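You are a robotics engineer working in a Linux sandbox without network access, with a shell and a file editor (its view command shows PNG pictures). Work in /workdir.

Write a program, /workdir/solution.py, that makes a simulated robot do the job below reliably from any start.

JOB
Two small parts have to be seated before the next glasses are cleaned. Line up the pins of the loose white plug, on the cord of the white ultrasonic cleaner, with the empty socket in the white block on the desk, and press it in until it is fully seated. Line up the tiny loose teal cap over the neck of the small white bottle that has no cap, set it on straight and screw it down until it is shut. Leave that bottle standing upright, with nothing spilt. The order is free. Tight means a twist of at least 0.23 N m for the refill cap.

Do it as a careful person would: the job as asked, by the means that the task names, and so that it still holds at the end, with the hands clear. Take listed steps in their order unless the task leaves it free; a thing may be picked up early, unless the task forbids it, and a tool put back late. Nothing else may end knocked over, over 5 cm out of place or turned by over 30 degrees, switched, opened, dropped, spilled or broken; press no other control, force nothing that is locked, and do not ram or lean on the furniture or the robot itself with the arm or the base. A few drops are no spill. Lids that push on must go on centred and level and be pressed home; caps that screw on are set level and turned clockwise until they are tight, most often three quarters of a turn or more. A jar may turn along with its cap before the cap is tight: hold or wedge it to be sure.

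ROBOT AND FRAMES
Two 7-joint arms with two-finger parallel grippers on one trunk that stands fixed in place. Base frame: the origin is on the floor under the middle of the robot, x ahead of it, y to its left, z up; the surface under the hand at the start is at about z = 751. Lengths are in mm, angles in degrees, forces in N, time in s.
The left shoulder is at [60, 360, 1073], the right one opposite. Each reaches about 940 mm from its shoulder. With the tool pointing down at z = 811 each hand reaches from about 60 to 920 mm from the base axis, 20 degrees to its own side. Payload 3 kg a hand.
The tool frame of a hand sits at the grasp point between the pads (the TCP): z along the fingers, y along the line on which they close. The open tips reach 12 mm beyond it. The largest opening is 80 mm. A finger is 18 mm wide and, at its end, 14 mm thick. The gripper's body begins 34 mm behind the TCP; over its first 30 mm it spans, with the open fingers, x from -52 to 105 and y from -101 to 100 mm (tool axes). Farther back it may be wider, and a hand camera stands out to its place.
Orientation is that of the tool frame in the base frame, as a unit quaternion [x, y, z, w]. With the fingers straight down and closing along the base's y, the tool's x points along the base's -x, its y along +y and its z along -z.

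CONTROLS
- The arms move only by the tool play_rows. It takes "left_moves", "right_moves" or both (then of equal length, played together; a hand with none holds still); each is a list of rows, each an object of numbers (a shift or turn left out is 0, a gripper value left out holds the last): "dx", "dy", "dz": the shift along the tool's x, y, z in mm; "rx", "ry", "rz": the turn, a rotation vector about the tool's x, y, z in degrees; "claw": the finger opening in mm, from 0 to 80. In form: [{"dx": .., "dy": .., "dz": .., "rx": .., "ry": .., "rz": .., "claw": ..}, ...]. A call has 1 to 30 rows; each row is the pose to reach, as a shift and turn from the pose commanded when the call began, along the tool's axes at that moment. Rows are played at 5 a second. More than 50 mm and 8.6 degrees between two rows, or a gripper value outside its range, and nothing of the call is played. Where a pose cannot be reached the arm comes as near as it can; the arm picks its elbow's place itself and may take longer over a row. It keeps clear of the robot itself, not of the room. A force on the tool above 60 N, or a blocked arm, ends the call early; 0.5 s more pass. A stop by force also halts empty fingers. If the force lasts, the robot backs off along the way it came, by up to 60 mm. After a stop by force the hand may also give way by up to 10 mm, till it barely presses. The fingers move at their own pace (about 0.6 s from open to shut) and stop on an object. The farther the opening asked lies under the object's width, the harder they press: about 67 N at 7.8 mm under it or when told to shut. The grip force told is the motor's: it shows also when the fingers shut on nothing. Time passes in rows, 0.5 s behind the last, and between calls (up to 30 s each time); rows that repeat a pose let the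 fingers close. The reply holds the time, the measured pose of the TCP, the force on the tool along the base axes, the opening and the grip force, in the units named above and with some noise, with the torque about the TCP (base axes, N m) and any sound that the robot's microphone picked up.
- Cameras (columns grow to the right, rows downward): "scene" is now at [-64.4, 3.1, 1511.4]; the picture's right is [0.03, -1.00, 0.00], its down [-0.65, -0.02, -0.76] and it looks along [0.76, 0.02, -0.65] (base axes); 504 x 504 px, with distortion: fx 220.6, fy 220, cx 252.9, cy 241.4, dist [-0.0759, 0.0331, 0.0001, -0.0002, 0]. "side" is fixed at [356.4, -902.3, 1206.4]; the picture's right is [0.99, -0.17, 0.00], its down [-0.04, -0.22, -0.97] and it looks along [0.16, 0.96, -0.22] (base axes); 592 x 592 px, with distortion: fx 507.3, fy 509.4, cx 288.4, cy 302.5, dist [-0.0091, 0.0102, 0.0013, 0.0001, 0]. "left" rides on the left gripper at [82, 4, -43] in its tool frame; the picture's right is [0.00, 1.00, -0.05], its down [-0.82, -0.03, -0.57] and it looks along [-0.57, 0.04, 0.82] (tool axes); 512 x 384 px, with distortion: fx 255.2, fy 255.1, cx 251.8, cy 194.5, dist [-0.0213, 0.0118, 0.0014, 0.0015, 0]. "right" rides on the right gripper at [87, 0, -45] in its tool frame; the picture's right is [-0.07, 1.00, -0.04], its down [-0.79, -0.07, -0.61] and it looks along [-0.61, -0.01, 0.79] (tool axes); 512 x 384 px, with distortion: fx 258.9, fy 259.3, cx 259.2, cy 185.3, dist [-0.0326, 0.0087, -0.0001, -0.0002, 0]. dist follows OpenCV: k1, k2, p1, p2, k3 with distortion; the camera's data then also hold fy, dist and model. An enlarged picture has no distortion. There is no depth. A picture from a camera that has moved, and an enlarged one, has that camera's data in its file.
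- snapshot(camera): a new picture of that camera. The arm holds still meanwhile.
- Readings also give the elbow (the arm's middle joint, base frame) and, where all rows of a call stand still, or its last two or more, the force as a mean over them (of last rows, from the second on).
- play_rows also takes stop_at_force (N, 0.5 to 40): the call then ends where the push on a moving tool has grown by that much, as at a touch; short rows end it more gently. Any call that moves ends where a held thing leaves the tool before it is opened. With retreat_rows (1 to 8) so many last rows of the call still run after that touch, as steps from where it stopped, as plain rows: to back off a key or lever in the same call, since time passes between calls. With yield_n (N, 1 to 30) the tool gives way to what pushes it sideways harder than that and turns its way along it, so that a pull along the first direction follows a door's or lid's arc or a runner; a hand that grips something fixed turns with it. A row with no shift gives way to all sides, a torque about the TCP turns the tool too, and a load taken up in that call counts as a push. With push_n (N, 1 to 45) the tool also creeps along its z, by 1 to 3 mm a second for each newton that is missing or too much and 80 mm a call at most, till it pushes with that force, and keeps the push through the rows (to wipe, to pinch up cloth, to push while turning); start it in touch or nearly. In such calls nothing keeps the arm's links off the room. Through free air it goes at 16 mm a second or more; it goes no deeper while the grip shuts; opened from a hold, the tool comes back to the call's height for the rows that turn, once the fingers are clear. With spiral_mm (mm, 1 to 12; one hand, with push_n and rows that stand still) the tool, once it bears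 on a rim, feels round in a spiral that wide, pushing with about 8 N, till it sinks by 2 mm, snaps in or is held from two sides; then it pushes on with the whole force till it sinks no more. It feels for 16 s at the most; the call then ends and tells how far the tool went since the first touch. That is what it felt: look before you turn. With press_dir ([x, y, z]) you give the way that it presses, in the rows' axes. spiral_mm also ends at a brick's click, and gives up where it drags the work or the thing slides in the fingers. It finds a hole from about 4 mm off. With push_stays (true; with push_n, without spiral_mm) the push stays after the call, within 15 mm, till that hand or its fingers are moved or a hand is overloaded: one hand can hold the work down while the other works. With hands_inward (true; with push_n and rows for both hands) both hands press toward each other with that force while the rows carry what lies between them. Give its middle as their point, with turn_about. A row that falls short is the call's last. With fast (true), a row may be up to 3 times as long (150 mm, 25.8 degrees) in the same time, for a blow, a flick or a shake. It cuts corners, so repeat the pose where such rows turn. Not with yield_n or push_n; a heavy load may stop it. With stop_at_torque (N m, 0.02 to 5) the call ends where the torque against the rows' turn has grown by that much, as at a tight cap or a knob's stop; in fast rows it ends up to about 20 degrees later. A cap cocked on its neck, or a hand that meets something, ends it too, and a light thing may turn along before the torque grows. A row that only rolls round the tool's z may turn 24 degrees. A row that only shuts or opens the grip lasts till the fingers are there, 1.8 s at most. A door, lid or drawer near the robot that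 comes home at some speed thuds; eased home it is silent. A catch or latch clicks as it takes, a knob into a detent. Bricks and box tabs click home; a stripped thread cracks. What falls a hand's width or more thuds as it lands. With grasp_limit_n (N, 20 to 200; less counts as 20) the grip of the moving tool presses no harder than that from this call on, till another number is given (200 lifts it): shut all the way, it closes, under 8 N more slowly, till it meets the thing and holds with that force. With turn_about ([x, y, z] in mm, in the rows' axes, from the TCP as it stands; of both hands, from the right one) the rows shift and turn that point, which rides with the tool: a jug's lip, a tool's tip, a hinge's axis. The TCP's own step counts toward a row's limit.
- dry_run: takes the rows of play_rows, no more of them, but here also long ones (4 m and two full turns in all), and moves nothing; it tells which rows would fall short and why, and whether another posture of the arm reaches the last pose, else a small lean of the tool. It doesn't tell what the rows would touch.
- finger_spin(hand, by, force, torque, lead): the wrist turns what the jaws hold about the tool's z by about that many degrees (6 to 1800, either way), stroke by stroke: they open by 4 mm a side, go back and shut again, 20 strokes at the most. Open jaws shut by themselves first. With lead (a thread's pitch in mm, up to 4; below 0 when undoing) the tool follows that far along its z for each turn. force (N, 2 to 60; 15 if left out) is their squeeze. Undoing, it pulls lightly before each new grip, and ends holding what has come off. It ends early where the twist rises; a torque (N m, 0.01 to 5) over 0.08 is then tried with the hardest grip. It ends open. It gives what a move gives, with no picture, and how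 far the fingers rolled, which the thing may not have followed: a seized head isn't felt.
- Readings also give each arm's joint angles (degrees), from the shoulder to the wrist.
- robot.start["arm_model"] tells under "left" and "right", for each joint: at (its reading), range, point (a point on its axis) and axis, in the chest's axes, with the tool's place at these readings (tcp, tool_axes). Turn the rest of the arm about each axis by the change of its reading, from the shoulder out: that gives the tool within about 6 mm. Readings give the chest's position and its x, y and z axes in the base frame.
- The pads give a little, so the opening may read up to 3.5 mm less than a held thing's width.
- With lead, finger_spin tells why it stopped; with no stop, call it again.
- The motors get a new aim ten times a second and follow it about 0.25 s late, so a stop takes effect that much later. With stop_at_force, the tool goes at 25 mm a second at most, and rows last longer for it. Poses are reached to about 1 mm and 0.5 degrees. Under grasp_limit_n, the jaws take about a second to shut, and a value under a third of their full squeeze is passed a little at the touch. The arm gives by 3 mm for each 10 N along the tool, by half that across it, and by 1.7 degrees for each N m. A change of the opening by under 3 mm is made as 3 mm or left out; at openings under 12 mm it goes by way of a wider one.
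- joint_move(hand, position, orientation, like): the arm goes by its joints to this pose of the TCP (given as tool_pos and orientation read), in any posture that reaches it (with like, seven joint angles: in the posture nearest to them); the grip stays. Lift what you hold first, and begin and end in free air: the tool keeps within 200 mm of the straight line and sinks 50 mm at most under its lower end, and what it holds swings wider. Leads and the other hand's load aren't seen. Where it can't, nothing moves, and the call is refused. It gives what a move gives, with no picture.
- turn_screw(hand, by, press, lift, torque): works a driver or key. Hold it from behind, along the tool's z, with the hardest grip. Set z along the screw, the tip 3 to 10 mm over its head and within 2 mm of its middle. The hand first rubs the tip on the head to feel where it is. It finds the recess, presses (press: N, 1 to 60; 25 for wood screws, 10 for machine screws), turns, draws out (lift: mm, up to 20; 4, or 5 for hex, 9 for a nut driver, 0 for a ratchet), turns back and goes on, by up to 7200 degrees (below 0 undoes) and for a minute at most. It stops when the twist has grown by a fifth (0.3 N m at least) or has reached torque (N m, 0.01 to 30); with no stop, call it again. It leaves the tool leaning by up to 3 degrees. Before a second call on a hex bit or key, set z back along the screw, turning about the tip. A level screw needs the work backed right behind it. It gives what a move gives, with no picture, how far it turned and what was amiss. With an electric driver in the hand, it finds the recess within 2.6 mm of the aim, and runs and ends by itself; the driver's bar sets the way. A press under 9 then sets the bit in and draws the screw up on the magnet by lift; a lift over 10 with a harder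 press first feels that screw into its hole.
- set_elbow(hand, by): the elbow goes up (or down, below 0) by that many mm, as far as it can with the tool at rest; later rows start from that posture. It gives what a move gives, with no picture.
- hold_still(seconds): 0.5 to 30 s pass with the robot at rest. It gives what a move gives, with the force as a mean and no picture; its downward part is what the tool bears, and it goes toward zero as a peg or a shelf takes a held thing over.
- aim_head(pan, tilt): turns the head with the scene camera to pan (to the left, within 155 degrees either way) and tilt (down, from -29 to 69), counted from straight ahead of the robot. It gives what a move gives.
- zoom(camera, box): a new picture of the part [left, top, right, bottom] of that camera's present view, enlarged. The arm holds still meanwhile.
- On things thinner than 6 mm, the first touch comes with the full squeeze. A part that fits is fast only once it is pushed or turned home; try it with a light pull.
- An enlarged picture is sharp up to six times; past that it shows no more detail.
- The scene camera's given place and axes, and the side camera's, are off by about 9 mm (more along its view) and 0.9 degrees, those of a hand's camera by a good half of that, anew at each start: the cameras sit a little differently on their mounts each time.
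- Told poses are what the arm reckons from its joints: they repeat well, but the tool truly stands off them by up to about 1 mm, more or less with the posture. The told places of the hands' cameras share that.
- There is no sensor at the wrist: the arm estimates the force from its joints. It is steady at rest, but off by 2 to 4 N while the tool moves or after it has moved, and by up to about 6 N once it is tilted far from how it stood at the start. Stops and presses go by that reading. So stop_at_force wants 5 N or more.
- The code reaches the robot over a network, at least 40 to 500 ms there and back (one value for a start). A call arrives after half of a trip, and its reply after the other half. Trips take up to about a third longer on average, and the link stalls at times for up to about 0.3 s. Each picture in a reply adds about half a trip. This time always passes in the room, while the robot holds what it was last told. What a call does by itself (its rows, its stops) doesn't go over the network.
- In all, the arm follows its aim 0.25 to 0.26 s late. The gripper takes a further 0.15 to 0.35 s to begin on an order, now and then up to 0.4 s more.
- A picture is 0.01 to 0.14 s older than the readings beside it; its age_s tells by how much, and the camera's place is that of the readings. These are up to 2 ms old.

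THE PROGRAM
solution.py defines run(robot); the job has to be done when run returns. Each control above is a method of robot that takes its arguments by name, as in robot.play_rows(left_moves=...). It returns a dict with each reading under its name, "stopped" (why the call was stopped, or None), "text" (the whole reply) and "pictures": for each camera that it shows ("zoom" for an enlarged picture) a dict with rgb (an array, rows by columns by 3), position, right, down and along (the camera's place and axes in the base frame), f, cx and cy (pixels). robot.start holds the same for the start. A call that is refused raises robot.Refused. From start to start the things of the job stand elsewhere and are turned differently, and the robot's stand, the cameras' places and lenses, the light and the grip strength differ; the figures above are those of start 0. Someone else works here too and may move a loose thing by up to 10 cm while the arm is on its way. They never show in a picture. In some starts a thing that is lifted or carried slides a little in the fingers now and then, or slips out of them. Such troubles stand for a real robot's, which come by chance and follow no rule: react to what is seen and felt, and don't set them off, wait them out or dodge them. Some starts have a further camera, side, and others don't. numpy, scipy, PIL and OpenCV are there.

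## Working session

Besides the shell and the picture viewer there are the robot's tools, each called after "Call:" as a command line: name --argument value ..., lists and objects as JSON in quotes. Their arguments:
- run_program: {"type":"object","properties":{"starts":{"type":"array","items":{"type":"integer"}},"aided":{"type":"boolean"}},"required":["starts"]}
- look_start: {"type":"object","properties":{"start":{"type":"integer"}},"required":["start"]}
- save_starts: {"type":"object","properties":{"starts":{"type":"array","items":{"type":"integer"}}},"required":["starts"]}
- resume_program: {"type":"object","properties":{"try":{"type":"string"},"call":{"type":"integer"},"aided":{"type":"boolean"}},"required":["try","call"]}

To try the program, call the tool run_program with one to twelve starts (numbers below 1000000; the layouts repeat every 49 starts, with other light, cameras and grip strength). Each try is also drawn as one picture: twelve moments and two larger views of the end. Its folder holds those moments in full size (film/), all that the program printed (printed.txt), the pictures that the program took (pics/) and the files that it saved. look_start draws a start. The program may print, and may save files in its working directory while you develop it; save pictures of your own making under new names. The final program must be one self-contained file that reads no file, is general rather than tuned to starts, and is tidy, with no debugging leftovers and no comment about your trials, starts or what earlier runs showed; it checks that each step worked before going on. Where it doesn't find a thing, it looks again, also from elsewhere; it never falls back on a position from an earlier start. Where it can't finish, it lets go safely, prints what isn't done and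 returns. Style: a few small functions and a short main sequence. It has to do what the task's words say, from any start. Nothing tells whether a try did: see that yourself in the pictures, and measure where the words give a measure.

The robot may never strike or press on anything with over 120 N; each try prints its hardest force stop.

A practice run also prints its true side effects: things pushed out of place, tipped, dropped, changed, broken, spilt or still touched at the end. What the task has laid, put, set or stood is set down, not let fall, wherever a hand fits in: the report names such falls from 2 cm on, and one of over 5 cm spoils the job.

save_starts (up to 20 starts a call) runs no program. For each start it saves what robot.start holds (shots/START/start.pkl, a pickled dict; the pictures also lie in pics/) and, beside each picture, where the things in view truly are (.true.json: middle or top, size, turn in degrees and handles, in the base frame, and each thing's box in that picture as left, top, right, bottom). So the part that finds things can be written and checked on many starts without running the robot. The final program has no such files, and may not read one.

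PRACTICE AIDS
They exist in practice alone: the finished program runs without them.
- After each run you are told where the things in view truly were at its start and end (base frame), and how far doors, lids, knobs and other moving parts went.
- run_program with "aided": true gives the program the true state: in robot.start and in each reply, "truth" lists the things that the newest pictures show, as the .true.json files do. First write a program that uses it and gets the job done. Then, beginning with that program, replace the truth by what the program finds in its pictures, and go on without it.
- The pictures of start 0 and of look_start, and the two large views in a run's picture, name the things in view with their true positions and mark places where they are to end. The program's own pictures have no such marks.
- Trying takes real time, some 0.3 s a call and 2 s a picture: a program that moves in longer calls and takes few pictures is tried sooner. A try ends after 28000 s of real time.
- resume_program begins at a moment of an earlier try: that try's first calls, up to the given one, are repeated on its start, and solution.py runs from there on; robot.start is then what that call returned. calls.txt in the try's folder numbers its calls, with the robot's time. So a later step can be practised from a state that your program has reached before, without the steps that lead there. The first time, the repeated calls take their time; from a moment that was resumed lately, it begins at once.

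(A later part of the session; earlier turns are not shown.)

```bash
cd /workdir && ls && wc -l src/* && cat src/a_head.py src/b_arm.py src/c_move.py
```

```text
dev
good_059.py
pics
runs
shots
solution.py
src
src_bak_045
src_bak_052
src_bak_056
src_bak_058
src_bak_062
start0
   89 src/a_head.py
   64 src/b_arm.py
  298 src/c_move.py
   82 src/d_view.py
   96 src/e_fit.py
  191 src/f_find.py
  183 src/g_cap.py
  204 src/h_plug.py
  158 src/i_plugging.py
   23 src/j_main.py
 1388 total
"""Screw the cap on the refill bottle and plug in the ultrasonic cleaner.

Lengths are in mm and angles in degrees; a pose is a 4 x 4 matrix in the base frame.
"""
import contextlib
import itertools
from collections import namedtuple

import cv2
import numpy as np
from scipy import ndimage
from scipy.optimize import least_squares
from scipy.spatial.distance import cdist
from scipy.spatial.transform import Rotation
from scipy.stats import binom

UP = np.array([0.0, 0.0, 1.0])
TEAL, WHITE = (-1, 1, 0), (1, 1, -1)
PLUG_WIDTH, PLUG_CLAW, CORD_WIDTH, CORD_CLAW = 38, 52, 6.5, 32
CORD_OUTLET, CORD_LENGTH = (-165, 292, 16), 380
SWING_SPOTS = (-180, 55, 0), (-195, 100, 0), (-240, 110, 0)
RNG = np.random.default_rng(0)
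SEEDS = np.array([(-a, 20, a, 110, b, 40, c) for a in (-40, 0, 40) for b in (-90, 0, 90) for c in (-130, 40)], float)

Plan = namedtuple("Plan", "worth arm route postures")
Fit = namedtuple("Fit", "share place")


class Failed(Exception):
    """A step could not be done."""


# ---------------------------------------------------------------- geometry

def unit(v):
    return v / np.maximum(np.linalg.norm(v, axis=-1, keepdims=True), 1e-9)


def length(v):
    return np.linalg.norm(v, axis=-1)


def pose(place=(0, 0, 0), turn=(0, 0, 0)):
    """Pose (or a stack of poses) from a place and a rotation vector."""
    place, turn = np.broadcast_arrays(np.asarray(place, float), np.asarray(turn, float))
    T = np.tile(np.eye(4), place.shape[:-1] + (1, 1))
    T[..., :3, :3] = Rotation.from_rotvec(np.radians(turn)).as_matrix()
    T[..., :3, 3] = place
    return T


def turn_of(T):
    return np.degrees(Rotation.from_matrix(T[..., :3, :3]).as_rotvec())


def inverse(T):
    return np.linalg.inv(T)


def apply(T, points):
    points = np.asarray(points, float)
    if points.ndim == 1:
        return T[..., :3, :3] @ points + T[..., :3, 3]
    return points @ np.swapaxes(T[..., :3, :3], -1, -2) + T[..., None, :3, 3]


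def shifted(T, by):
    return pose(by) @ T


def tool_pose(place, heading, lean=0.0):
    """Fingers down with the camera towards heading, then the fingers swung that way by lean."""
    return pose(place, (0, 0, heading)) @ pose(turn=(0, -lean, 0)) @ pose(turn=(180, 0, 0))


def bearing(v):
    return np.degrees(np.arctan2(v[1], v[0]))


def heading_of(tool):
    return bearing(np.cross(UP, tool[:3, 1]))


def between(A, B, shares):
    """Poses on the straight way from A to B."""
    step = inverse(A) @ B
    return [A @ pose(step[..., :3, 3] * s, turn_of(step) * s) for s in shares]


# ---------------------------------------------------------------- arm model and planning

class Kinematics:
    """One arm as a chain of joints, wrapped in spheres. Works on stacks of postures."""

    def __init__(self, model, chest, camera):
        self.zero = np.array(model["at"])
        self.low, self.high = np.array(model["range"]).T
        self.low[3] = 35  # keeps the elbow short of its full stretch
        self.points = np.array(model["point"]) + chest
        self.axes = unit(np.array(model["axis"]))
        self.cross = np.cross(np.eye(3), self.axes[:, None])
        self.tool = pose(np.array(model["tcp"]) + chest, turn_of(np.array(model["tool_axes"]).T))
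        shoulder, elbow, wrist = self.points[[1, 3, 4]]
        back = self.axes[4] * np.sign(self.axes[4] @ (elbow - wrist))
        forearm = ((0, 0, 58), (0, 65, 62), (70, 88, 42), (130, 80, 42), (190, 40, 62), (250, 0, 65), (320, 0, 68))
        self.links = [(4, wrist + b * back + s * self.axes[5], r) for b, s, r in forearm] + [
            (2, elbow, 95), (2, (shoulder + elbow) / 2, 90),
            (0, shoulder, 125), (0, shoulder - 140 * UP, 90), (0, shoulder - 280 * UP, 105)]
        self.hand = np.array(
            [(0, y, -53, 21) for y in np.linspace(-82, 82, 9)] + [(0, y, -80, 30) for y in np.linspace(-75, 75, 7)]
            + [(-38, y, z, 18) for y in (-12, 12) for z in (-54, -72)]
            + [(*apply(camera, (0, 0, -15)), 22), (60, 0, -78, 16)]
            + [(0, 88, -105, 16), (0, 0, -128, 50), (0, -62, -122, 32), (0, 0, -190, 56), (0, 0, -245, 56)])

    def chain(self, Q):
        """The motion of each link away from the model's posture."""
        a = np.radians(Q - self.zero)[..., None, None]
        R = np.eye(3) + np.sin(a) * self.cross + (1 - np.cos(a)) * (self.cross @ self.cross)
        T = np.tile(np.eye(4), Q.shape + (1, 1))
        T[..., :3, :3] = R
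        T[..., :3, 3] = self.points - np.einsum("bjkl,jl->bjk", R, self.points)
        for j in range(1, 7):
            T[:, j] = T[:, j - 1] @ T[:, j]
        return T

    def solve(self, Q, goals, steps=40):
        """Postures near Q that reach the goals, and which of them do."""
        for _ in range(steps):
            T = self.chain(Q)
            tool = T[:, 6] @ self.tool
            miss = np.c_[(goals[..., :3, 3] - tool[:, :3, 3]) / 300,
                         np.radians(turn_of(goals[..., :3, :3] @ tool[:, :3, :3].swapaxes(1, 2)))]
            axes = np.einsum("bjkl,jl->bjk", T[..., :3, :3], self.axes)
            points = np.einsum("bjkl,jl->bjk", T[..., :3, :3], self.points) + T[..., :3, 3]
            J = np.concatenate([np.cross(axes, tool[:, None, :3, 3] - points) / 300, axes], 2)
            step = np.degrees(J @ np.linalg.solve(J.swapaxes(1, 2) @ J + 1e-3 * np.eye(6), miss[..., None]))[..., 0]
            Q = np.clip(Q + step / np.maximum(1, length(step) / 40)[:, None], self.low + 2, self.high - 2)
        return Q, length(miss) < 2e-3

    def hand_spheres(self, claw):
        """Centres and radii in the tool frame. The fingertips are left out, as they go among the things."""
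        hand = np.array([(0, claw / 2 + 14, -22, 13), (0, -claw / 2 - 14, -22, 13), *self.hand])
        return hand[:, :3], hand[:, 3]

    def spheres(self, Q, claw):
        T, (hand, radii) = self.chain(Q), self.hand_spheres(claw)
        centres = [apply(T[:, 6] @ self.tool, hand)] + [apply(T[:, j], [c]) for j, c, _ in self.links]
        return np.concatenate(centres, 1), np.r_[radii, [r for _, _, r in self.links]]

    def slack(self, Q):
        return np.minimum(Q - self.low, self.high - Q).min(-1)


class Room:
    """Boxes that the arms keep clear of, in the desk frame.

    That frame lies on the desk under the socket's holes, with x into the socket and y to the left.
    """

    def __init__(self):
        self.desk = None
        self.boxes = {
            "shelf": [(-80, 95, 250), (235, 1000, 320)], "shelf end": [(-80, 68, 234), (235, 95, 320)],
            "shelf leg": [(50, 68, 0), (200, 105, 250)], "block": [(0, -54, 0), (70, 54, 128)],
            "cleaner": [(-252, 290, 0), (-122, 500, 100)], "glasses": [(-52, 229, 0), (-22, 365, 44)],
            "temples": [(-40, 240, 0), (115, 380, 42)],
            "lamp": [(-80, -240, 285), (240, -60, 460)], "monitor": [(70, 400, 320), (170, 1030, 680)],
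            "jug": [(-530, 615, 0), (-245, 940, 150)], "left things": [(-300, 545, 0), (235, 1200, 130)],
            "back": [(130, -400, 0), (400, 1200, 250)], "wall": [(240, -900, 0), (400, 1500, 1500)],
            "side wall": [(-1500, -900, 0), (400, -720, 1500)]}

    def at(self, *point):
        return apply(self.desk, point)

    def at_block(self, points):
        x, y, _ = apply(inverse(self.desk), points).T
        return (x > -5) & (y < 85)

    def note_bottle(self, foot):
        """The bottle is kept as its axis; clearance() adds its radius."""
        x, y, _ = apply(inverse(self.desk), foot)
        self.boxes["bottle"] = [(x, y, 0), (x, y, 90)]

    def clearance(self, centres, radii, skip):
        """For each set of spheres, the least gap to the boxes and the least height over the desk."""
        local = apply(inverse(self.desk), centres).astype(np.float32).T.copy()
        gaps = np.inf
        for name, box in self.boxes.items():
            if name not in skip:
                gap = np.sqrt(sum((v - v.clip(low, high)) ** 2 for v, low, high in zip(local, *np.float32(box))))
                gaps = np.minimum(gaps, gap - 23 * (name == "bottle"))
        return (gaps.T - radii).min(1), (local[2].T - radii).min(1)

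    def hides(self, target, eye):
        line = np.linspace(target + unit(eye - target), eye, 100)[None]
        return self.clearance(line, 0, skip=("glasses", "temples", "jug"))[0][0] <= 0


class Arm:
    """One arm: its readings, its moves and the choice of its postures."""

    def __init__(self, cell, side):
        self.cell, self.side, self.width = cell, side, np.inf
        self.mount = inverse(self.tool) @ cell.lenses[side].pose
        self.kin = Kinematics(cell.state["arm_model"][side], cell.state["chest position"], self.mount)
        self.rest = tool_pose((400, 480 if side == "left" else -480, 1200), 180)

    def read(self, name):
        return np.array(self.cell.state[f"{self.side}_{name}"], float)

    @property
    def tool(self):
        return pose(self.read("tool_pos"), Rotation.from_quat(self.read("orientation")).as_rotvec(degrees=True))

    @property
    def other(self):
        return self.cell.right if self.side == "left" else self.cell.left

    def play(self, steps, claw=None, **options):
        """Play steps given in the tool frame; tells why the call was stopped, if it was."""
        rows = [dict(zip(("dx", "dy", "dz", "rx", "ry", "rz"), map(float, (*T[:3, 3], *turn_of(T))))) for T in steps]
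        if claw is not None:
            rows = [dict(row, claw=float(claw)) for row in rows]
        return self.cell.do("play_rows", **{f"{self.side}_moves": rows}, **options)["stopped"]

    def move(self, goal, pace=40, **options):
        """Go straight to the goal. The last row is short, so that the arm settles exactly."""
        step = inverse(self.tool) @ goal
        way, turn = length(step[:3, 3]), length(turn_of(step))
        count = int(max(way / pace, turn / 8)) + 1
        if count > 28:
            return self.move(between(self.tool, goal, [0.5])[0], pace, **options) or self.move(goal, pace, **options)
        last = 1 / max(way / 2.5, turn / 1.2, 1)
        shares = [*np.linspace(0, 1 - last, count + 1)[1:], 1] if last < 0.5 else [1]
        return self.play(between(np.eye(4), step, shares), **options)

    def settle(self, goal):
        """Go to the goal and take out what error is left."""
        self.move(goal, 20)
        for _ in range(3):
            step = inverse(self.tool) @ goal
            if max(length(step[:3, 3]), length(turn_of(step))) < 0.3:
                break
            self.play([step @ pose((0, 0, -2.5))] * 2 + [step])

    def grip(self, claw, force=200):
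        self.width = np.inf
        self.play([np.eye(4)], claw, grasp_limit_n=force)

    def clearance(self, Q, claw, skip=(), beside=None):
        """For each posture, the least gap to the room and the robot, and the least height over the desk."""
        centres, radii = self.kin.spheres(Q, claw)
        gap, height = self.cell.room.clearance(centres[:, :-3], radii[:-3], skip)
        beside = self.other.read("joint angles") if beside is None else beside
        others, sizes = self.other.kin.spheres(beside[None], 60)
        apart = (cdist(centres.reshape(-1, 3), others[0]) - sizes).min(1).reshape(len(Q), -1)
        own = length(centres[:, :-8, None] - centres[:, None, -4:]) - radii[:-8, None] - radii[-4:]
        return np.minimum(gap, np.minimum((apart - radii).min(1), own.min((1, 2)))), height

    def hand_gaps(self, routes, claw, floor=0, skip=()):
        """For each route (a list of poses), the least gap that the hand alone has at its poses."""
        centres, radii = self.kin.hand_spheres(claw)
        gap, height = self.cell.room.clearance(apply(np.reshape(routes, (-1, 4, 4)), centres), radii, skip)
        return np.minimum(gap, height - floor).reshape(len(routes), -1).min(1)

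    def choose(self, routes, claw, merit=0.0, margin=25, least=0, floor=0, skip=(), beside=None, seeds=SEEDS):
        """Of several routes the best that the arm can follow clear of everything, or None.

        The other arm stands in the posture beside, else as it is now.
        """
        if not routes:
            return None
        routes, now, gap = np.array(routes), self.read("joint angles"), self.hand_gaps(routes, claw, floor, skip)
        merit = RNG.normal(merit, self.cell.variety, len(routes))
        promise = np.where(gap > least, merit + 2 * np.minimum(gap / margin, 1), -np.inf)
        order, best = np.argsort(-promise)[:min(900, (gap > least).sum())], None
        for batch in (order[k:k + 30] for k in range(0, len(order), 30)):
            if best and best.worth > promise[batch[0]] + 0.3:
                break
            index = np.repeat(batch, len(seeds) + 1)
            Q = np.tile([now, *seeds], (len(batch), 1))[:, None]
            ease = np.full(len(Q), np.inf)
            for step in range(4 * routes.shape[1] - 3):
                goals, = between(routes[index, step // 4], routes[index, (step + 3) // 4], [step % 4 / 4])
                postures, keep = self.kin.solve(Q[:, -1], goals, 5 if step else 20)
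                gap_now, height = self.clearance(postures, claw, skip, beside)
                gap_now = np.minimum(gap_now, height - floor)
                ease = np.minimum(ease, 2 * np.minimum(gap_now / margin, 1) + np.minimum(self.kin.slack(postures) / 20, 1))
                keep &= gap_now > least
                Q, index, ease = np.concatenate([Q, postures[:, None]], 1)[keep], index[keep], ease[keep]
                if not len(Q):
                    break
            worth = ease + merit[index] - length(Q[:, 1, :5:2]) / 400 - length(Q[:, 1] - now) / 600
            best = best_plan([best] + [Plan(w, self, routes[i], q[1::4]) for w, i, q in zip(worth, index, Q)])
        return best

    def rate(self, ways):
        """For chains of postures: their cost, the way covered along each, and how far it stays within safe gaps."""
        Q = ways.reshape(-1, 7)
        gap, height = np.reshape(self.clearance(Q, self.read("finger_gap")), (2, len(ways), -1))
        places = (self.kin.chain(Q)[:, 6] @ self.kin.tool)[:, :3, 3].reshape(len(ways), -1, 3)
        strides = length(np.gradient(places, axis=1)) + 2 * length(np.gradient(ways, axis=1))
        risk = 60 * np.maximum(0, 1 - gap / 90) ** 3 + 30 * np.maximum(0, 1 - height / 160) ** 2
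        run, gap = strides.cumsum(1), np.minimum(gap, height)
        needed = np.minimum(gap[:, :1] + run / 12, gap[:, -1:] + (run[:, -1:] - run) / 12).clip(max=45) - 10
        return (strides * (1 + risk)).sum(1), run, (gap - needed).min(1)

    def way_to(self, goal):
        """Postures that lead to the goal in short stages, well clear of things and high over the desk."""
        curve = binom.pmf(range(5), 4, np.linspace(0, 1, 60)[:, None])
        best = np.linspace(self.read("joint angles"), goal, 5)
        for spread in (0, 35, 50, 70):
            middle = best
            while spread > 4:
                knots = np.tile(best, (32, 1, 1))
                knots[1:, 1:4] = RNG.normal(middle[1:4], spread, (31, 3, 7)).clip(self.kin.low + 5, self.kin.high - 5)
                cost, _, safety = self.rate(curve @ knots)
                knots = knots[np.argsort(cost - 100 * np.minimum(safety, 0))]
                best, middle, spread = knots[0], knots[:6].mean(0), spread * 0.8
            cost, run, safety = (value[0] for value in self.rate(curve @ best[None]))
            if safety > 0 and (spread or cost < 1.3 * run[-1]):
                stops = np.linspace(0, run[-1], int(run[-1] / 220) + 2)[1:]
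                return (curve @ best)[np.searchsorted(run, stops)]
        raise Failed("the arm has no clear way")

    def travel(self, goal):
        """Go to a posture by the joints."""
        for Q in self.way_to(goal):
            T = self.kin.chain(Q[None])[0, 6] @ self.kin.tool
            if self.cell.do("joint_move", hand=self.side, position=T[:3, 3].tolist(), like=Q.tolist(),
                            orientation=Rotation.from_matrix(T[:3, :3]).as_quat().tolist())["stopped"]:
                raise Failed("the arm met something on its way")

    def park(self):
        if length((self.tool - self.rest)[:3, 3]) > 20:
            self.travel(sure(self.choose([[self.rest]], 80)).postures[0])

    def view(self, target, reach):
        """An enlarged picture of what lies within reach of the target."""
        return self.cell.zoom(self.side, self.tool @ self.mount, target, reach)

    def aim(self, target, side, slope, distance, rolls=range(-180, 180, 30)):
        """Point the camera at the target from about that side, slope and distance; tells whether it could."""
        for back, drop, swing in itertools.product((0, 50, 110, 190), (0, 12, -12), (0, 20, -20)):
            camera = pose(target, (side + swing + 90) * UP) @ pose(turn=(drop - slope - 90, 0, 0))
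            camera = camera @ pose((0, 0, -distance - back))
            if not self.cell.room.hides(target, camera[:3, 3]):
                routes = [[camera @ pose(turn=roll * UP) @ inverse(self.mount)] for roll in rolls]
                plan = self.choose(routes, 80, margin=80, least=45, floor=65)
                if plan:
                    self.travel(plan.postures[0])
                    return True
        return False

    def approach(self, goal):
        """Go to the goal gently; on meeting something, go back."""
        start = self.tool
        if self.move(goal, 5, stop_at_force=12):
            self.move(start, 15)
            raise Failed("the hand met something on its way")
        self.settle(goal)

    def holds(self):
        return abs(self.read("finger_gap") - self.width) < 5

    def take(self, width, force=200):
        self.grip(0, force)
        self.width = width
        if not self.holds():
            raise Failed("the fingers missed what they should take")

    def carry(self, way):
        for goal in way:
            if self.move(goal, 15) or not self.holds():
                raise Failed("what the hand carried slipped out or got caught")

    def put_down(self, way):
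        """Carry what is held along the way, the last leg of it only till it touches."""
        self.carry(way[:-1])
        self.move(way[-1], 5, stop_at_force=7)

    def press(self, direction, force, **options):
        self.play([np.eye(4)] * 12, push_n=force, press_dir=(direction @ self.tool[:3, :3]).tolist(), **options)

    def withdraw(self, claw, way):
        """Let go and draw back along the fingers, as far as there is room for it."""
        self.grip(claw)
        ways = np.linspace(20, way, 5)
        routes = [[self.tool, self.tool @ pose(-back * UP)] for back in ways]
        plan = self.choose(routes, claw, ways / 50, margin=10, least=-30, floor=-30, skip=["bottle"], seeds=())
        self.move((plan.route if plan else routes[0])[1], 15)


def best_plan(plans):
    return max(filter(None, plans), key=lambda plan: plan.worth, default=None)


def sure(plan):
    if plan is None:
        raise Failed("no arm can get there")
    return plan


def begin(plans):
    """Bring an arm to the start of the best of the plans."""
    plan = sure(best_plan(plans))
    plan.arm.other.park()
    plan.arm.travel(plan.postures[0])
    return plan


class Cell:
    """The robot with its newest readings, and the room."""

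    def __init__(self, robot):
        self.robot, self.state, self.room, self.sounds = robot, dict(robot.start), Room(), ""
        self.variety = 0.0  # grows with each new try of a step, so that other plans get their turn
        self.lenses = {name: View(picture) for name, picture in robot.start["pictures"].items()}
        self.corrections = {name: np.eye(4) for name in self.lenses}
        self.arms = self.left, self.right = Arm(self, "left"), Arm(self, "right")

    def do(self, control, **arguments):
        try:
            reply = getattr(self.robot, control)(**arguments)
        except self.robot.Refused as refusal:
            raise Failed(f"{control} was refused: {refusal}") from None
        self.state.update(reply)
        self.sounds += "".join(line for line in reply["text"].splitlines() if line.startswith("heard"))
        return reply

    def park(self):
        for arm in self.arms:
            arm.park()

    def turn_head(self, pan, tilt):
        self.do("aim_head", pan=pan, tilt=tilt)
        self.lenses["scene"] = View(self.do("snapshot", camera="scene")["pictures"]["scene"])

    def view(self, target, reach):
        """An enlarged picture from the head of what lies within reach of the target."""
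        return self.zoom("scene", self.lenses["scene"].pose, target, reach)

    def zoom(self, camera, place, target, reach):
        lens = self.lenses[camera]
        x, y, depth = apply(inverse(place @ self.corrections[camera]), target)
        half = lens.size * min(0.5, reach * lens.focal / depth / lens.size[1])
        middle = np.clip(lens.middle + lens.focal * np.array([x, y]) / depth, half, lens.size - half)
        box = [int(v) for v in (*(middle - half), *(middle + half))]
        return View(self.do("zoom", camera=camera, box=box)["pictures"]["zoom"], self.corrections[camera])
```

```bash
cd /workdir && cat src/h_plug.py
```

```text
# ---------------------------------------------------------------- the plug

def seat_of(room, spin):
    """The plug's pose in the socket: cord down with a spin of 0, cord up with 180."""
    return room.desk @ pose((-11.5, 0, 80), (0, 0, -90)) @ pose(turn=(90, 0, 0)) @ pose(turn=spin * UP)


def about(point, turn):
    """The motion that turns things about a point, by a rotation vector."""
    return pose(point, turn) @ pose(-point)


def coil(hand, cord):
    """The turn of an upright hand at that place that would take the coils out of the cord: its writhe, undone."""
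    far = np.outer(np.geomspace(3, 3000, 150), UP)
    line = np.r_[hand + far[::-1], np.linspace(hand, cord[0] + 10 * UP, 10)[:-1],
                 cord + np.linspace(10 * UP, 0, len(cord)), cord[-1] - far]
    steps, apart = np.gradient(line, axis=0), line[:, None] - line
    return -np.degrees(((np.cross(steps[:, None], steps) * apart).sum(2) / (length(apart) ** 3 + 1)).sum() / 2)


def unwinding(room, plug, cord, beside):
    """The turn about the vertical that undoes the cord's coils and points it at the robot.

    beside tells where the hand comes down, as the cord may arch right over the plug.
    """
    turns = np.arange(-720, 721, 360) - bearing(plug[:3, 1] @ room.desk[:3, :3])
    return turns[abs(turns - coil(apply(plug, (beside, 0, 0)), cord)).argmin()]


def way_in(grasp, aside=0):
    """Poses that bring the hand down beside a grasp and then over to it, so that a finger pushes the cord away."""
    return [grasp @ pose((0, aside, -100)), grasp @ pose((0, aside, -32)), grasp]


def hindrance(arm, grasp, cord, claw):
    """How badly the hand gets into the cord, or its fingertips into other things, on the way to a grasp."""
    gap, height = arm.cell.room.clearance(apply(grasp, [[(0, side * (claw / 2 + 7), 2) for side in (1, -1)]]), 11, ())
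    swept = np.concatenate([apply(inverse(grasp), cord) + back * UP for back in range(0, 100, 6)])
    centres, radii = arm.kin.hand_spheres(claw)
    depths = (radii + 5 - cdist(swept, centres)).reshape(17, -1).max(1)
    return depths.clip(0).sum() / (claw - 12) + max(0, 4 - gap[0], 6 - height[0])


def sidesteps(grasp, cord):
    """How far to either side of a grasp the hand has to come down, for the cord never to get between its fingers."""
    x, y, z = apply(inverse(grasp), cord[12:]).T
    passing, reach = (abs(x) < 11) & (z < 12), PLUG_CLAW / 2 + 14
    if (abs(y[passing & (z > -26)]) < reach - 3).any():
        return set()
    free = [aside for aside in range(-24, 25, 4) if (abs(y[passing & (z <= -26)] - aside) > reach + 3).all()]
    return {min(side, key=abs) for side in ([a for a in free if a <= 0], [a for a in free if a >= 0]) if side}


def side_grasps(plug, slants):
    """Ways to take the plug by its sides: tool pose, the plug's pose in the hand, and merit.

    The closing fingers swivel the plug square to them, but they do not roll it.
    """
    level = np.clip(np.degrees(np.arctan(plug[2, 0] / plug[2, 2])), -22, 22)
    for swivel, roll in itertools.product((0, 12, -12, 22, -22), {0, level * (abs(level) > 10)}):
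        for slant, way_round in itertools.product(slants, (1, -1)):
            grip = pose(turn=(0, roll, 0)) @ tool_pose((0, 0, 0), 90 * way_round, -slant * way_round) @ pose(-7 * UP)
            yield about(plug[:3, 3], swivel * UP) @ plug @ grip, inverse(grip), -(swivel / 25) ** 2 - (roll / 16) ** 2


def end_grasps(plug):
    """The same for taking it by its ends, with a finger's tip or edge next to the cord."""
    face = np.mgrid[-13:14, :1, -7:8].reshape(3, -1).T
    for slant, way_round, back in itertools.product(range(0, 360, 12), (0, 180), ((0, 0, -19.5), (16, 0, -10), (-16, 0, -10))):
        grip = tool_pose(2 * UP, way_round, slant) @ pose(back)
        covered = (abs(apply(inverse(grip), face)[:, ::2] - (0, 3)) < 9).all(1).sum()
        if covered > 25:
            yield plug @ grip, inverse(grip), covered / 40 - 3.5


def reaches(cell, grasps, plug, cord):
    """The same for those of the grasps that keep clear of the cord, with the way in for the tool pose."""
    for grasp, held, merit in grasps:
        if grasp[2, 2] < 0 and cell.right.hand_gaps([[grasp]], PLUG_CLAW)[0] > 3:
            for aside in sidesteps(grasp, cord):
                yield way_in(grasp, aside), held, merit - hindrance(cell.right, grasp, cord, PLUG_CLAW) - (aside / 14) ** 2


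def shows_pins(arm, held):
    """Whether the hand's camera sees the pins of a plug held like that."""
    return unit(apply(inverse(held), arm.mount[:3, 3]))[2] < 0.5


def elbow_room(room, spot):
    """The merit of a spot in the desk frame, by its distance from the bottle."""
    return min(0, length(np.subtract(spot, room.boxes["bottle"][0])) - 170) / 30


def twirl(room, grasp, places, turn):
    """Poses of the upright hand at these places of the desk frame, turning evenly on the way."""
    headings = heading_of(grasp) + np.linspace(0, turn, len(places))
    return pose(apply(room.desk, places), np.outer(headings, UP)) * (1, -1, -1, 1)


def swings(room, grasp, turn):
    """Ways, with their merits, to turn the hand over the open desk. A cord still coiled bears no pull.

    A wide turn to the right can also be spared, by drawing the coil up and out into a twist.
    """
    here = (inverse(room.desk) @ grasp)[:3, 3] * (1, 1, 0)
    for spot, early, short in itertools.product(SWING_SPOTS, (0, 0.5, 1), (0, 40, 80)):
        places = np.linspace(here + early * (spot - here), spot, 4)
        pull = max(0, length(places[0] - CORD_OUTLET) - length(here - CORD_OUTLET))
        yield (twirl(room, grasp, places + 85 * UP, turn - np.clip(turn, -short, short)),
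               elbow_room(room, spot) - pull / 30 - short / 200 - abs(turn) / 400)
    if turn < -120:
        places = (-220, 150, 100), (-225, 165, 300), (-215, 75, 245), (-170, 10, 170)
        yield twirl(room, grasp, places, turn + 360), elbow_room(room, (-220, 150, 0)) - 2


def plan_plugging(cell, plug, cord):
    """A plan that takes the plug, swings it round over the open desk and brings it to the socket, or None."""
    room, routes, merits = cell.room, [], []
    turns = {side: unwinding(room, plug, cord, 20 * side) for side in (-1, 0, 1)}
    ways_round = {0: side_grasps(plug, range(10, 70, 8)), 180: side_grasps(plug, range(-48, 9, 8))}
    for spin, grasps in ways_round.items():
        for way, held, merit in reaches(cell, grasps, plug, cord):
            lift, ends = shifted(way[2], 20 * UP), [seat_of(room, spin) @ pose(out * UP) @ inverse(held) for out in (50, 11)]
            merit += shows_pins(cell.right, held) / 3 - 2 * (ends[0][2, 2] + 0.6) ** 2 - spin / 180
            turn = turns[np.sign(round(apply(inverse(plug) @ way[1], -20 * UP)[0] / 24))]
            for swing, ease in swings(room, way[2], turn - spin):
                routes.append([*way, lift, *swing, *ends])
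                merits.append(merit + ease)
    return cell.right.choose(routes, 44, merits, margin=20, least=3)


def standing(plug):
    """The plug's pose when it stands on its pins and its cord, at the same place."""
    return pose(plug[:3, 3], (bearing(plug[:3, 1]) - 90) * UP) @ pose(turn=(22, 0, 0))


def way_down(room, rest, held):
    """Poses that set the held plug on the desk, turned like rest and under it, and take the hand away."""
    put = shifted(rest, (room.desk[2, 3] + 1 - apply(rest, np.concatenate(PLUG))[:, 2].min()) * UP) @ inverse(held)
    put[2, 3] = max(put[2, 3], room.desk[2, 3] + 15)
    return [shifted(put, 15 * UP), put, put @ pose(-75 * UP)]


def resting_places(room, plug, cord):
    """Poses on the open desk that the springy cord will put up with, and their merits.

    They lie on an arc round the cleaner, with the plug turned a little out of its coil and its pins down.
    """
    turn, moved = min(unwinding(room, plug, cord, beside) for beside in (-15, 15)), []
    for arc in range(-70, 50, 12):
        ease = np.clip(turn - arc + 200, -40, 0)
        place = about(cord[-1], arc * UP) @ about(cord[5], ease * UP) @ plug
        spot = (inverse(room.desk) @ place)[:3, 3]
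        moved.append((place, elbow_room(room, spot) - (length(spot - (-190, 100, 25)) / 80) ** 2))
    for place, merit in sorted(moved, key=lambda pair: -pair[1])[:3]:
        upright = standing(place)
        for rest in (*between(place, upright, (0, 0.3, 0.6, 1)), *upright @ pose(turn=np.outer((-40, -20, 20), (1, 0, 0)))):
            yield rest, merit - length(turn_of(inverse(upright) @ rest)) / 20


def plan_shifting(cell, plug, cord):
    """A plan that lays the plug where it is easier to take, or None."""
    places, routes, merits = list(resting_places(cell.room, plug, cord)), [], []
    for way, held, merit in reaches(cell, (*side_grasps(plug, range(0, 360, 10)), *end_grasps(plug)), plug, cord):
        for rest, room_there in places:
            routes.append([*way, shifted(way[2], 15 * UP), *way_down(cell.room, rest, held)])
            merits.append(merit + room_there)
    return best_plan(arm.choose(routes, PLUG_CLAW, merits, margin=20, least=3) for arm in cell.arms)


def is_hooked(plug, cord):
    """Whether the cord doubles back right over the plug."""
    x, y, z = apply(inverse(plug), cord[:70]).T
    return ((abs(x) < 20) & (y > -10) & (z > 10)).any()


def plan_unhooking(cell, plug, cord):
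    """A plan that turns the plug out from under its cord, stretches that till it gives, and lays it back; or None."""
    room, routes, merits = cell.room, [], []
    for way, held, merit in reaches(cell, end_grasps(plug), plug, cord):
        turn, here = -200 * np.sign(apply(inverse(held), -40 * UP)[0]), (inverse(room.desk) @ way[2])[:3, 3]
        for spot, x, share, erect in itertools.product(SWING_SPOTS, (-160, -190), (0.62, 0.5, 0.75), (1, 0.6, 0.2)):
            swing = twirl(room, way[2], [*np.linspace(here + 50 * UP, spot + 85 * UP, 3), (x, -35, 70)], turn)
            turned = pose(room.at(x, 30, 0), turn * share * UP) @ pose(turn=turn_of(plug))
            rest, = between(turned, standing(turned), [erect])
            routes.append([*way, shifted(way[2], 15 * UP), *swing, *way_down(room, rest, held)])
            merits.append(merit + elbow_room(room, spot) + elbow_room(room, (x, 0, 0)) + erect - 5 * abs(share - 0.62))
    return best_plan(arm.choose(routes, PLUG_CLAW, merits, margin=20, least=3) for arm in cell.arms)


def plan_dragging(cell, cord):
    """A plan that draws the plug by its cord, in an arc round the cleaner, out to the open desk, or None."""
    outlet, routes, merits = cell.room.at(*CORD_OUTLET), [], []
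    arc = bearing(cell.room.at(-195, 100, 0) - outlet) - bearing(cord[0] - outlet)
    for k, skew, way_round, lean in itertools.product(range(12, 70, 6), (0, 20, -20), (0, 180), range(-50, 51, 10)):
        place = np.maximum(cord[k], (-np.inf, -np.inf, outlet[2]))
        grasp = tool_pose(place, bearing(cord[k + 3] - cord[k - 3]) + skew + way_round, lean)
        drawn = [about(outlet, arc * share * UP) @ grasp for share in (0, 1 / 3, 2 / 3, 1)]
        routes.append([grasp @ pose(-75 * UP), *drawn, drawn[-1] @ pose(-75 * UP)])
        merits.append(-hindrance(cell.right, grasp, cord, CORD_CLAW) - k / 50 - abs(skew) / 40 - length(place - cord[k]) / 5)
    return best_plan(arm.choose(routes, CORD_CLAW, merits, margin=20, least=3) for arm in cell.arms)
```

```bash
cd /workdir && cat src/i_plugging.py src/j_main.py
```

```text
def reach_for_plug(plan, plug):
    """Follow the plan as far as its grasp, looking at the plug twice on the way in case it has moved."""
    _, arm, route, _ = begin([plan])
    arm.grip(PLUG_CLAW)
    seen = plug
    for stops in ([route[1], route[2] @ pose(-32 * UP)], [route[2]]):
        share, seen = fit(PLUG, seen, [arm.view(seen[:3, 3], 55)], (3, 3, 1, 4, 4, 4), (10, 7, 5, 4, 3, 2, 1.5, 1.5))
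        moved = (seen @ inverse(plug) @ route[2] - route[2])[:3, 3] * (1, 1, 0)
        log('  confirm plug', round(share,2), (seen - plug)[:3, 3], turn_of(inverse(plug) @ seen))  # DEBUG
        if share < 0.55 or length(moved) > 15:
            arm.move(route[0], 15)
            raise Failed("the plug is no longer where it was seen")
        for stop in stops:
            arm.approach(shifted(stop, moved))


def shift_plug(plan, plug):
    """Lay the plug elsewhere, and let it go little by little so that its cord does not fling it."""
    _, arm, route, _ = plan
    reach_for_plug(plan, plug)
    try:
        arm.take(PLUG_WIDTH)
        arm.put_down(route[3:-1])
        for claw in np.arange(arm.read("finger_gap"), PLUG_CLAW, 3.5)[1:]:
            arm.grip(claw)
    finally:
        arm.withdraw(PLUG_CLAW + 6, 75)


def drag_plug(plan):
    _, arm, route, _ = begin([plan])
    arm.grip(CORD_CLAW)
    arm.approach(route[1])
    try:
        arm.take(CORD_WIDTH, 30)
        arm.carry(route[2:-1])
    finally:
        arm.withdraw(CORD_CLAW, 75)


def plug_in_hand(arm, held):
    """The plug's pose in the hand, by a look whether it has tipped or slid. A roll shows only by the pins."""
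    view, pins = arm.view((arm.tool @ held)[:3, 3], 42), shows_pins(arm, held)
    guesses = [shifted(arm.tool, -slide * UP) @ pose(turn=(0, tip, 0)) @ held @ pose(turn=(0, roll, 0))
               for slide, tip, roll in itertools.product((0, 10, 20), (0, 15, -15), {0, 14 * pins, -14 * pins})]
    share, seen = best_fit(fit(PLUG, guess, [view], (0.5, 3, 3, 5, 4 * pins, 1), (6, 5, 4, 3, 2, 1.5, 1.2, 1))
                           for guess in guesses)
    plug = arm.tool @ held; d = inverse(plug) @ seen; log('  in hand', round(share,2), d[:3, 3], turn_of(d)); store('hand', view=pack(view), plug=plug, seen=seen, truth=tr().get(PN[0]), gap=arm.read('finger_gap'), tool=arm.tool)  # DEBUG
    return inverse(arm.tool) @ seen if share > 0.78 else held


def enter_socket(arm, held, seat):
    """Bring the pins of the held plug into the holes, far enough for it to stay there."""
    inward, outs = -seat[:3, 2], np.array([4, 8, 11, 14])

    def gap():
        return (inverse(seat) @ arm.tool @ held)[2, 3]

    for _ in range(3):
        held = plug_in_hand(arm, held)
        plan = arm.choose([[seat @ pose(k * UP) @ inverse(held) for k in (50, 27, out)] for out in outs], 44, -outs / 2, seeds=())
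        if not plan:
            raise Failed("the plug has turned in the fingers")
        ready, near, home = plan.route
        arm.settle(near)
        show(arm, '  near', PN + ['socket'])  # DEBUG
        arm.move(home, 2, stop_at_force=8)
        show(arm, '  touch %.1f' % gap(), PN)  # DEBUG
        if gap() > 15.5:
            arm.press(inward, 15, spiral_mm=5)
            show(arm, '  spiral %.1f' % gap(), PN)  # DEBUG
        if gap() < 15.5:
            arm.move(shifted(arm.tool, (home - arm.tool)[:3, 3] @ inward * inward), 2, stop_at_force=15)
            show(arm, '  in %.1f' % gap(), PN)  # DEBUG
            return
        arm.carry([ready])
    raise Failed("the pins did not find the holes")


def insert_plug(plan, plug):
    """Carry the plug to the socket and leave it sticking there; failing that, lay it back."""
    _, arm, route, _ = plan
    seat = seat_of(arm.cell.room, 0 if (route[-1] @ inverse(route[2]) @ plug)[2, 1] > 0 else 180)
    reach_for_plug(plan, plug)
    try:
        arm.take(PLUG_WIDTH)
        arm.carry(route[3:-1])
        try:
            enter_socket(arm, inverse(route[-2]) @ seat @ pose(50 * UP), seat)
        except Failed:
            arm.put_down(route[-2:1:-1])
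            raise
    finally:
        arm.withdraw(PLUG_CLAW, 70)


def bring_plug(cell):
    """Lay the plug where it can be taken to the socket, if need be, and stick it in."""
    for moves in range(4):
        plug, cord = find_plug(cell)
        cell.right.park()
        direct = plan_plugging(cell, plug, cord)
        if direct and direct.worth > -1.5 * (moves + 1):
            return insert_plug(direct, plug)
        if shift := is_hooked(plug, cord) and plan_unhooking(cell, plug, cord) or plan_shifting(cell, plug, cord):
            shift_plug(shift, plug)
        elif direct:
            return insert_plug(direct, plug)
        else:
            drag_plug(plan_dragging(cell, cord))
    raise Failed("the plug could not be laid within reach")


def press_plug(cell):
    """Press the plug home with the tips of the shut fingers, in small steps till it has snapped in."""
    room, routes, merits = cell.room, [], []
    inward = room.desk[:3, 0]
    for lean, heading, way_round in itertools.product((85, 75, 65), (0, 15, -15, 30), (1, -1)):
        tip = room.desk @ tool_pose((-23, 0, 80), heading + 90 - 90 * way_round, lean * way_round) @ pose(-12 * UP)
        routes.append([shifted(tip, ahead * inward) for ahead in (-60, 1)])
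        merits.append(-((90 - lean) / 20) ** 2 - (heading / 20) ** 2 + way_round / 4)
    _, arm, route, _ = begin([arm.choose(routes, 0, merits, margin=20, least=3) for arm in cell.arms])
    log('  press with', arm.side, brief(route[0])); gap = lambda: (route[1] - arm.tool)[:3, 3] @ inward - 3  # DEBUG
    arm.grip(0, 20)
    try:
        arm.move(shifted(route[1], -16 * inward), 3, stop_at_force=6)
        show(arm, '  touch %.1f' % gap(), PN)  # DEBUG
        for _ in range(50):
            stopped = arm.play([pose(1.3 * inward @ arm.tool[:3, :3])])
            show(arm, '  press %.1f' % gap(), PN)  # DEBUG
            if stopped or -arm.read("wrist_force") @ inward > (30 if "snap" in cell.sounds else 50):
                return
            if (arm.tool - route[1])[:3, 3] @ inward > 4:
                raise Failed("the plug is not in the socket")
    finally:
        arm.move(route[0], 10)
        show(arm, '  after', PN + ['socket'])  # DEBUG
        arm.grip(80)


def socket_is_empty(cell):
    cell.park()
    holes = cell.room.at(0, 0, 80)
    return find_holes(cell.view(holes, 70), holes[2]) is not None


def plug_in(cell):
    find_bottle(cell)
    if socket_is_empty(cell):
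        cell.sounds = ""
        cell.room.boxes.pop("cord", None)
        bring_plug(cell)
    press_plug(cell)
    cell.room.boxes["cord"] = [(-165, 110, 0), (-60, 290, 90)]
    if "snap" not in cell.sounds or socket_is_empty(cell):
        raise Failed("the plug did not go home")


# ---------------------------------------------------------------- the job

def persist(step, cell, tries):
    """Try the step till it works; tells whether it did."""
    for count in range(tries):
        cell.variety = 0.15 * count
        try:
            step(cell)
            return True
        except Failed as trouble:
            print(f"{step.__name__}, try {count + 1}: {trouble}")
            log('TROUBLE', step.__name__, trouble); dump()  # DEBUG
    return False


def run(robot):
    cell = Cell(robot)
    ready = persist(survey, cell, 3)
    if not (ready and persist(plug_in, cell, 7)):
        print("Not done: the plug is not seated in the socket.")
    if not (ready and persist(shut_bottle, cell, 7)):
        print("Not done: the cap is not screwed tight on the bottle.")
    persist(Cell.park, cell, 3)
```

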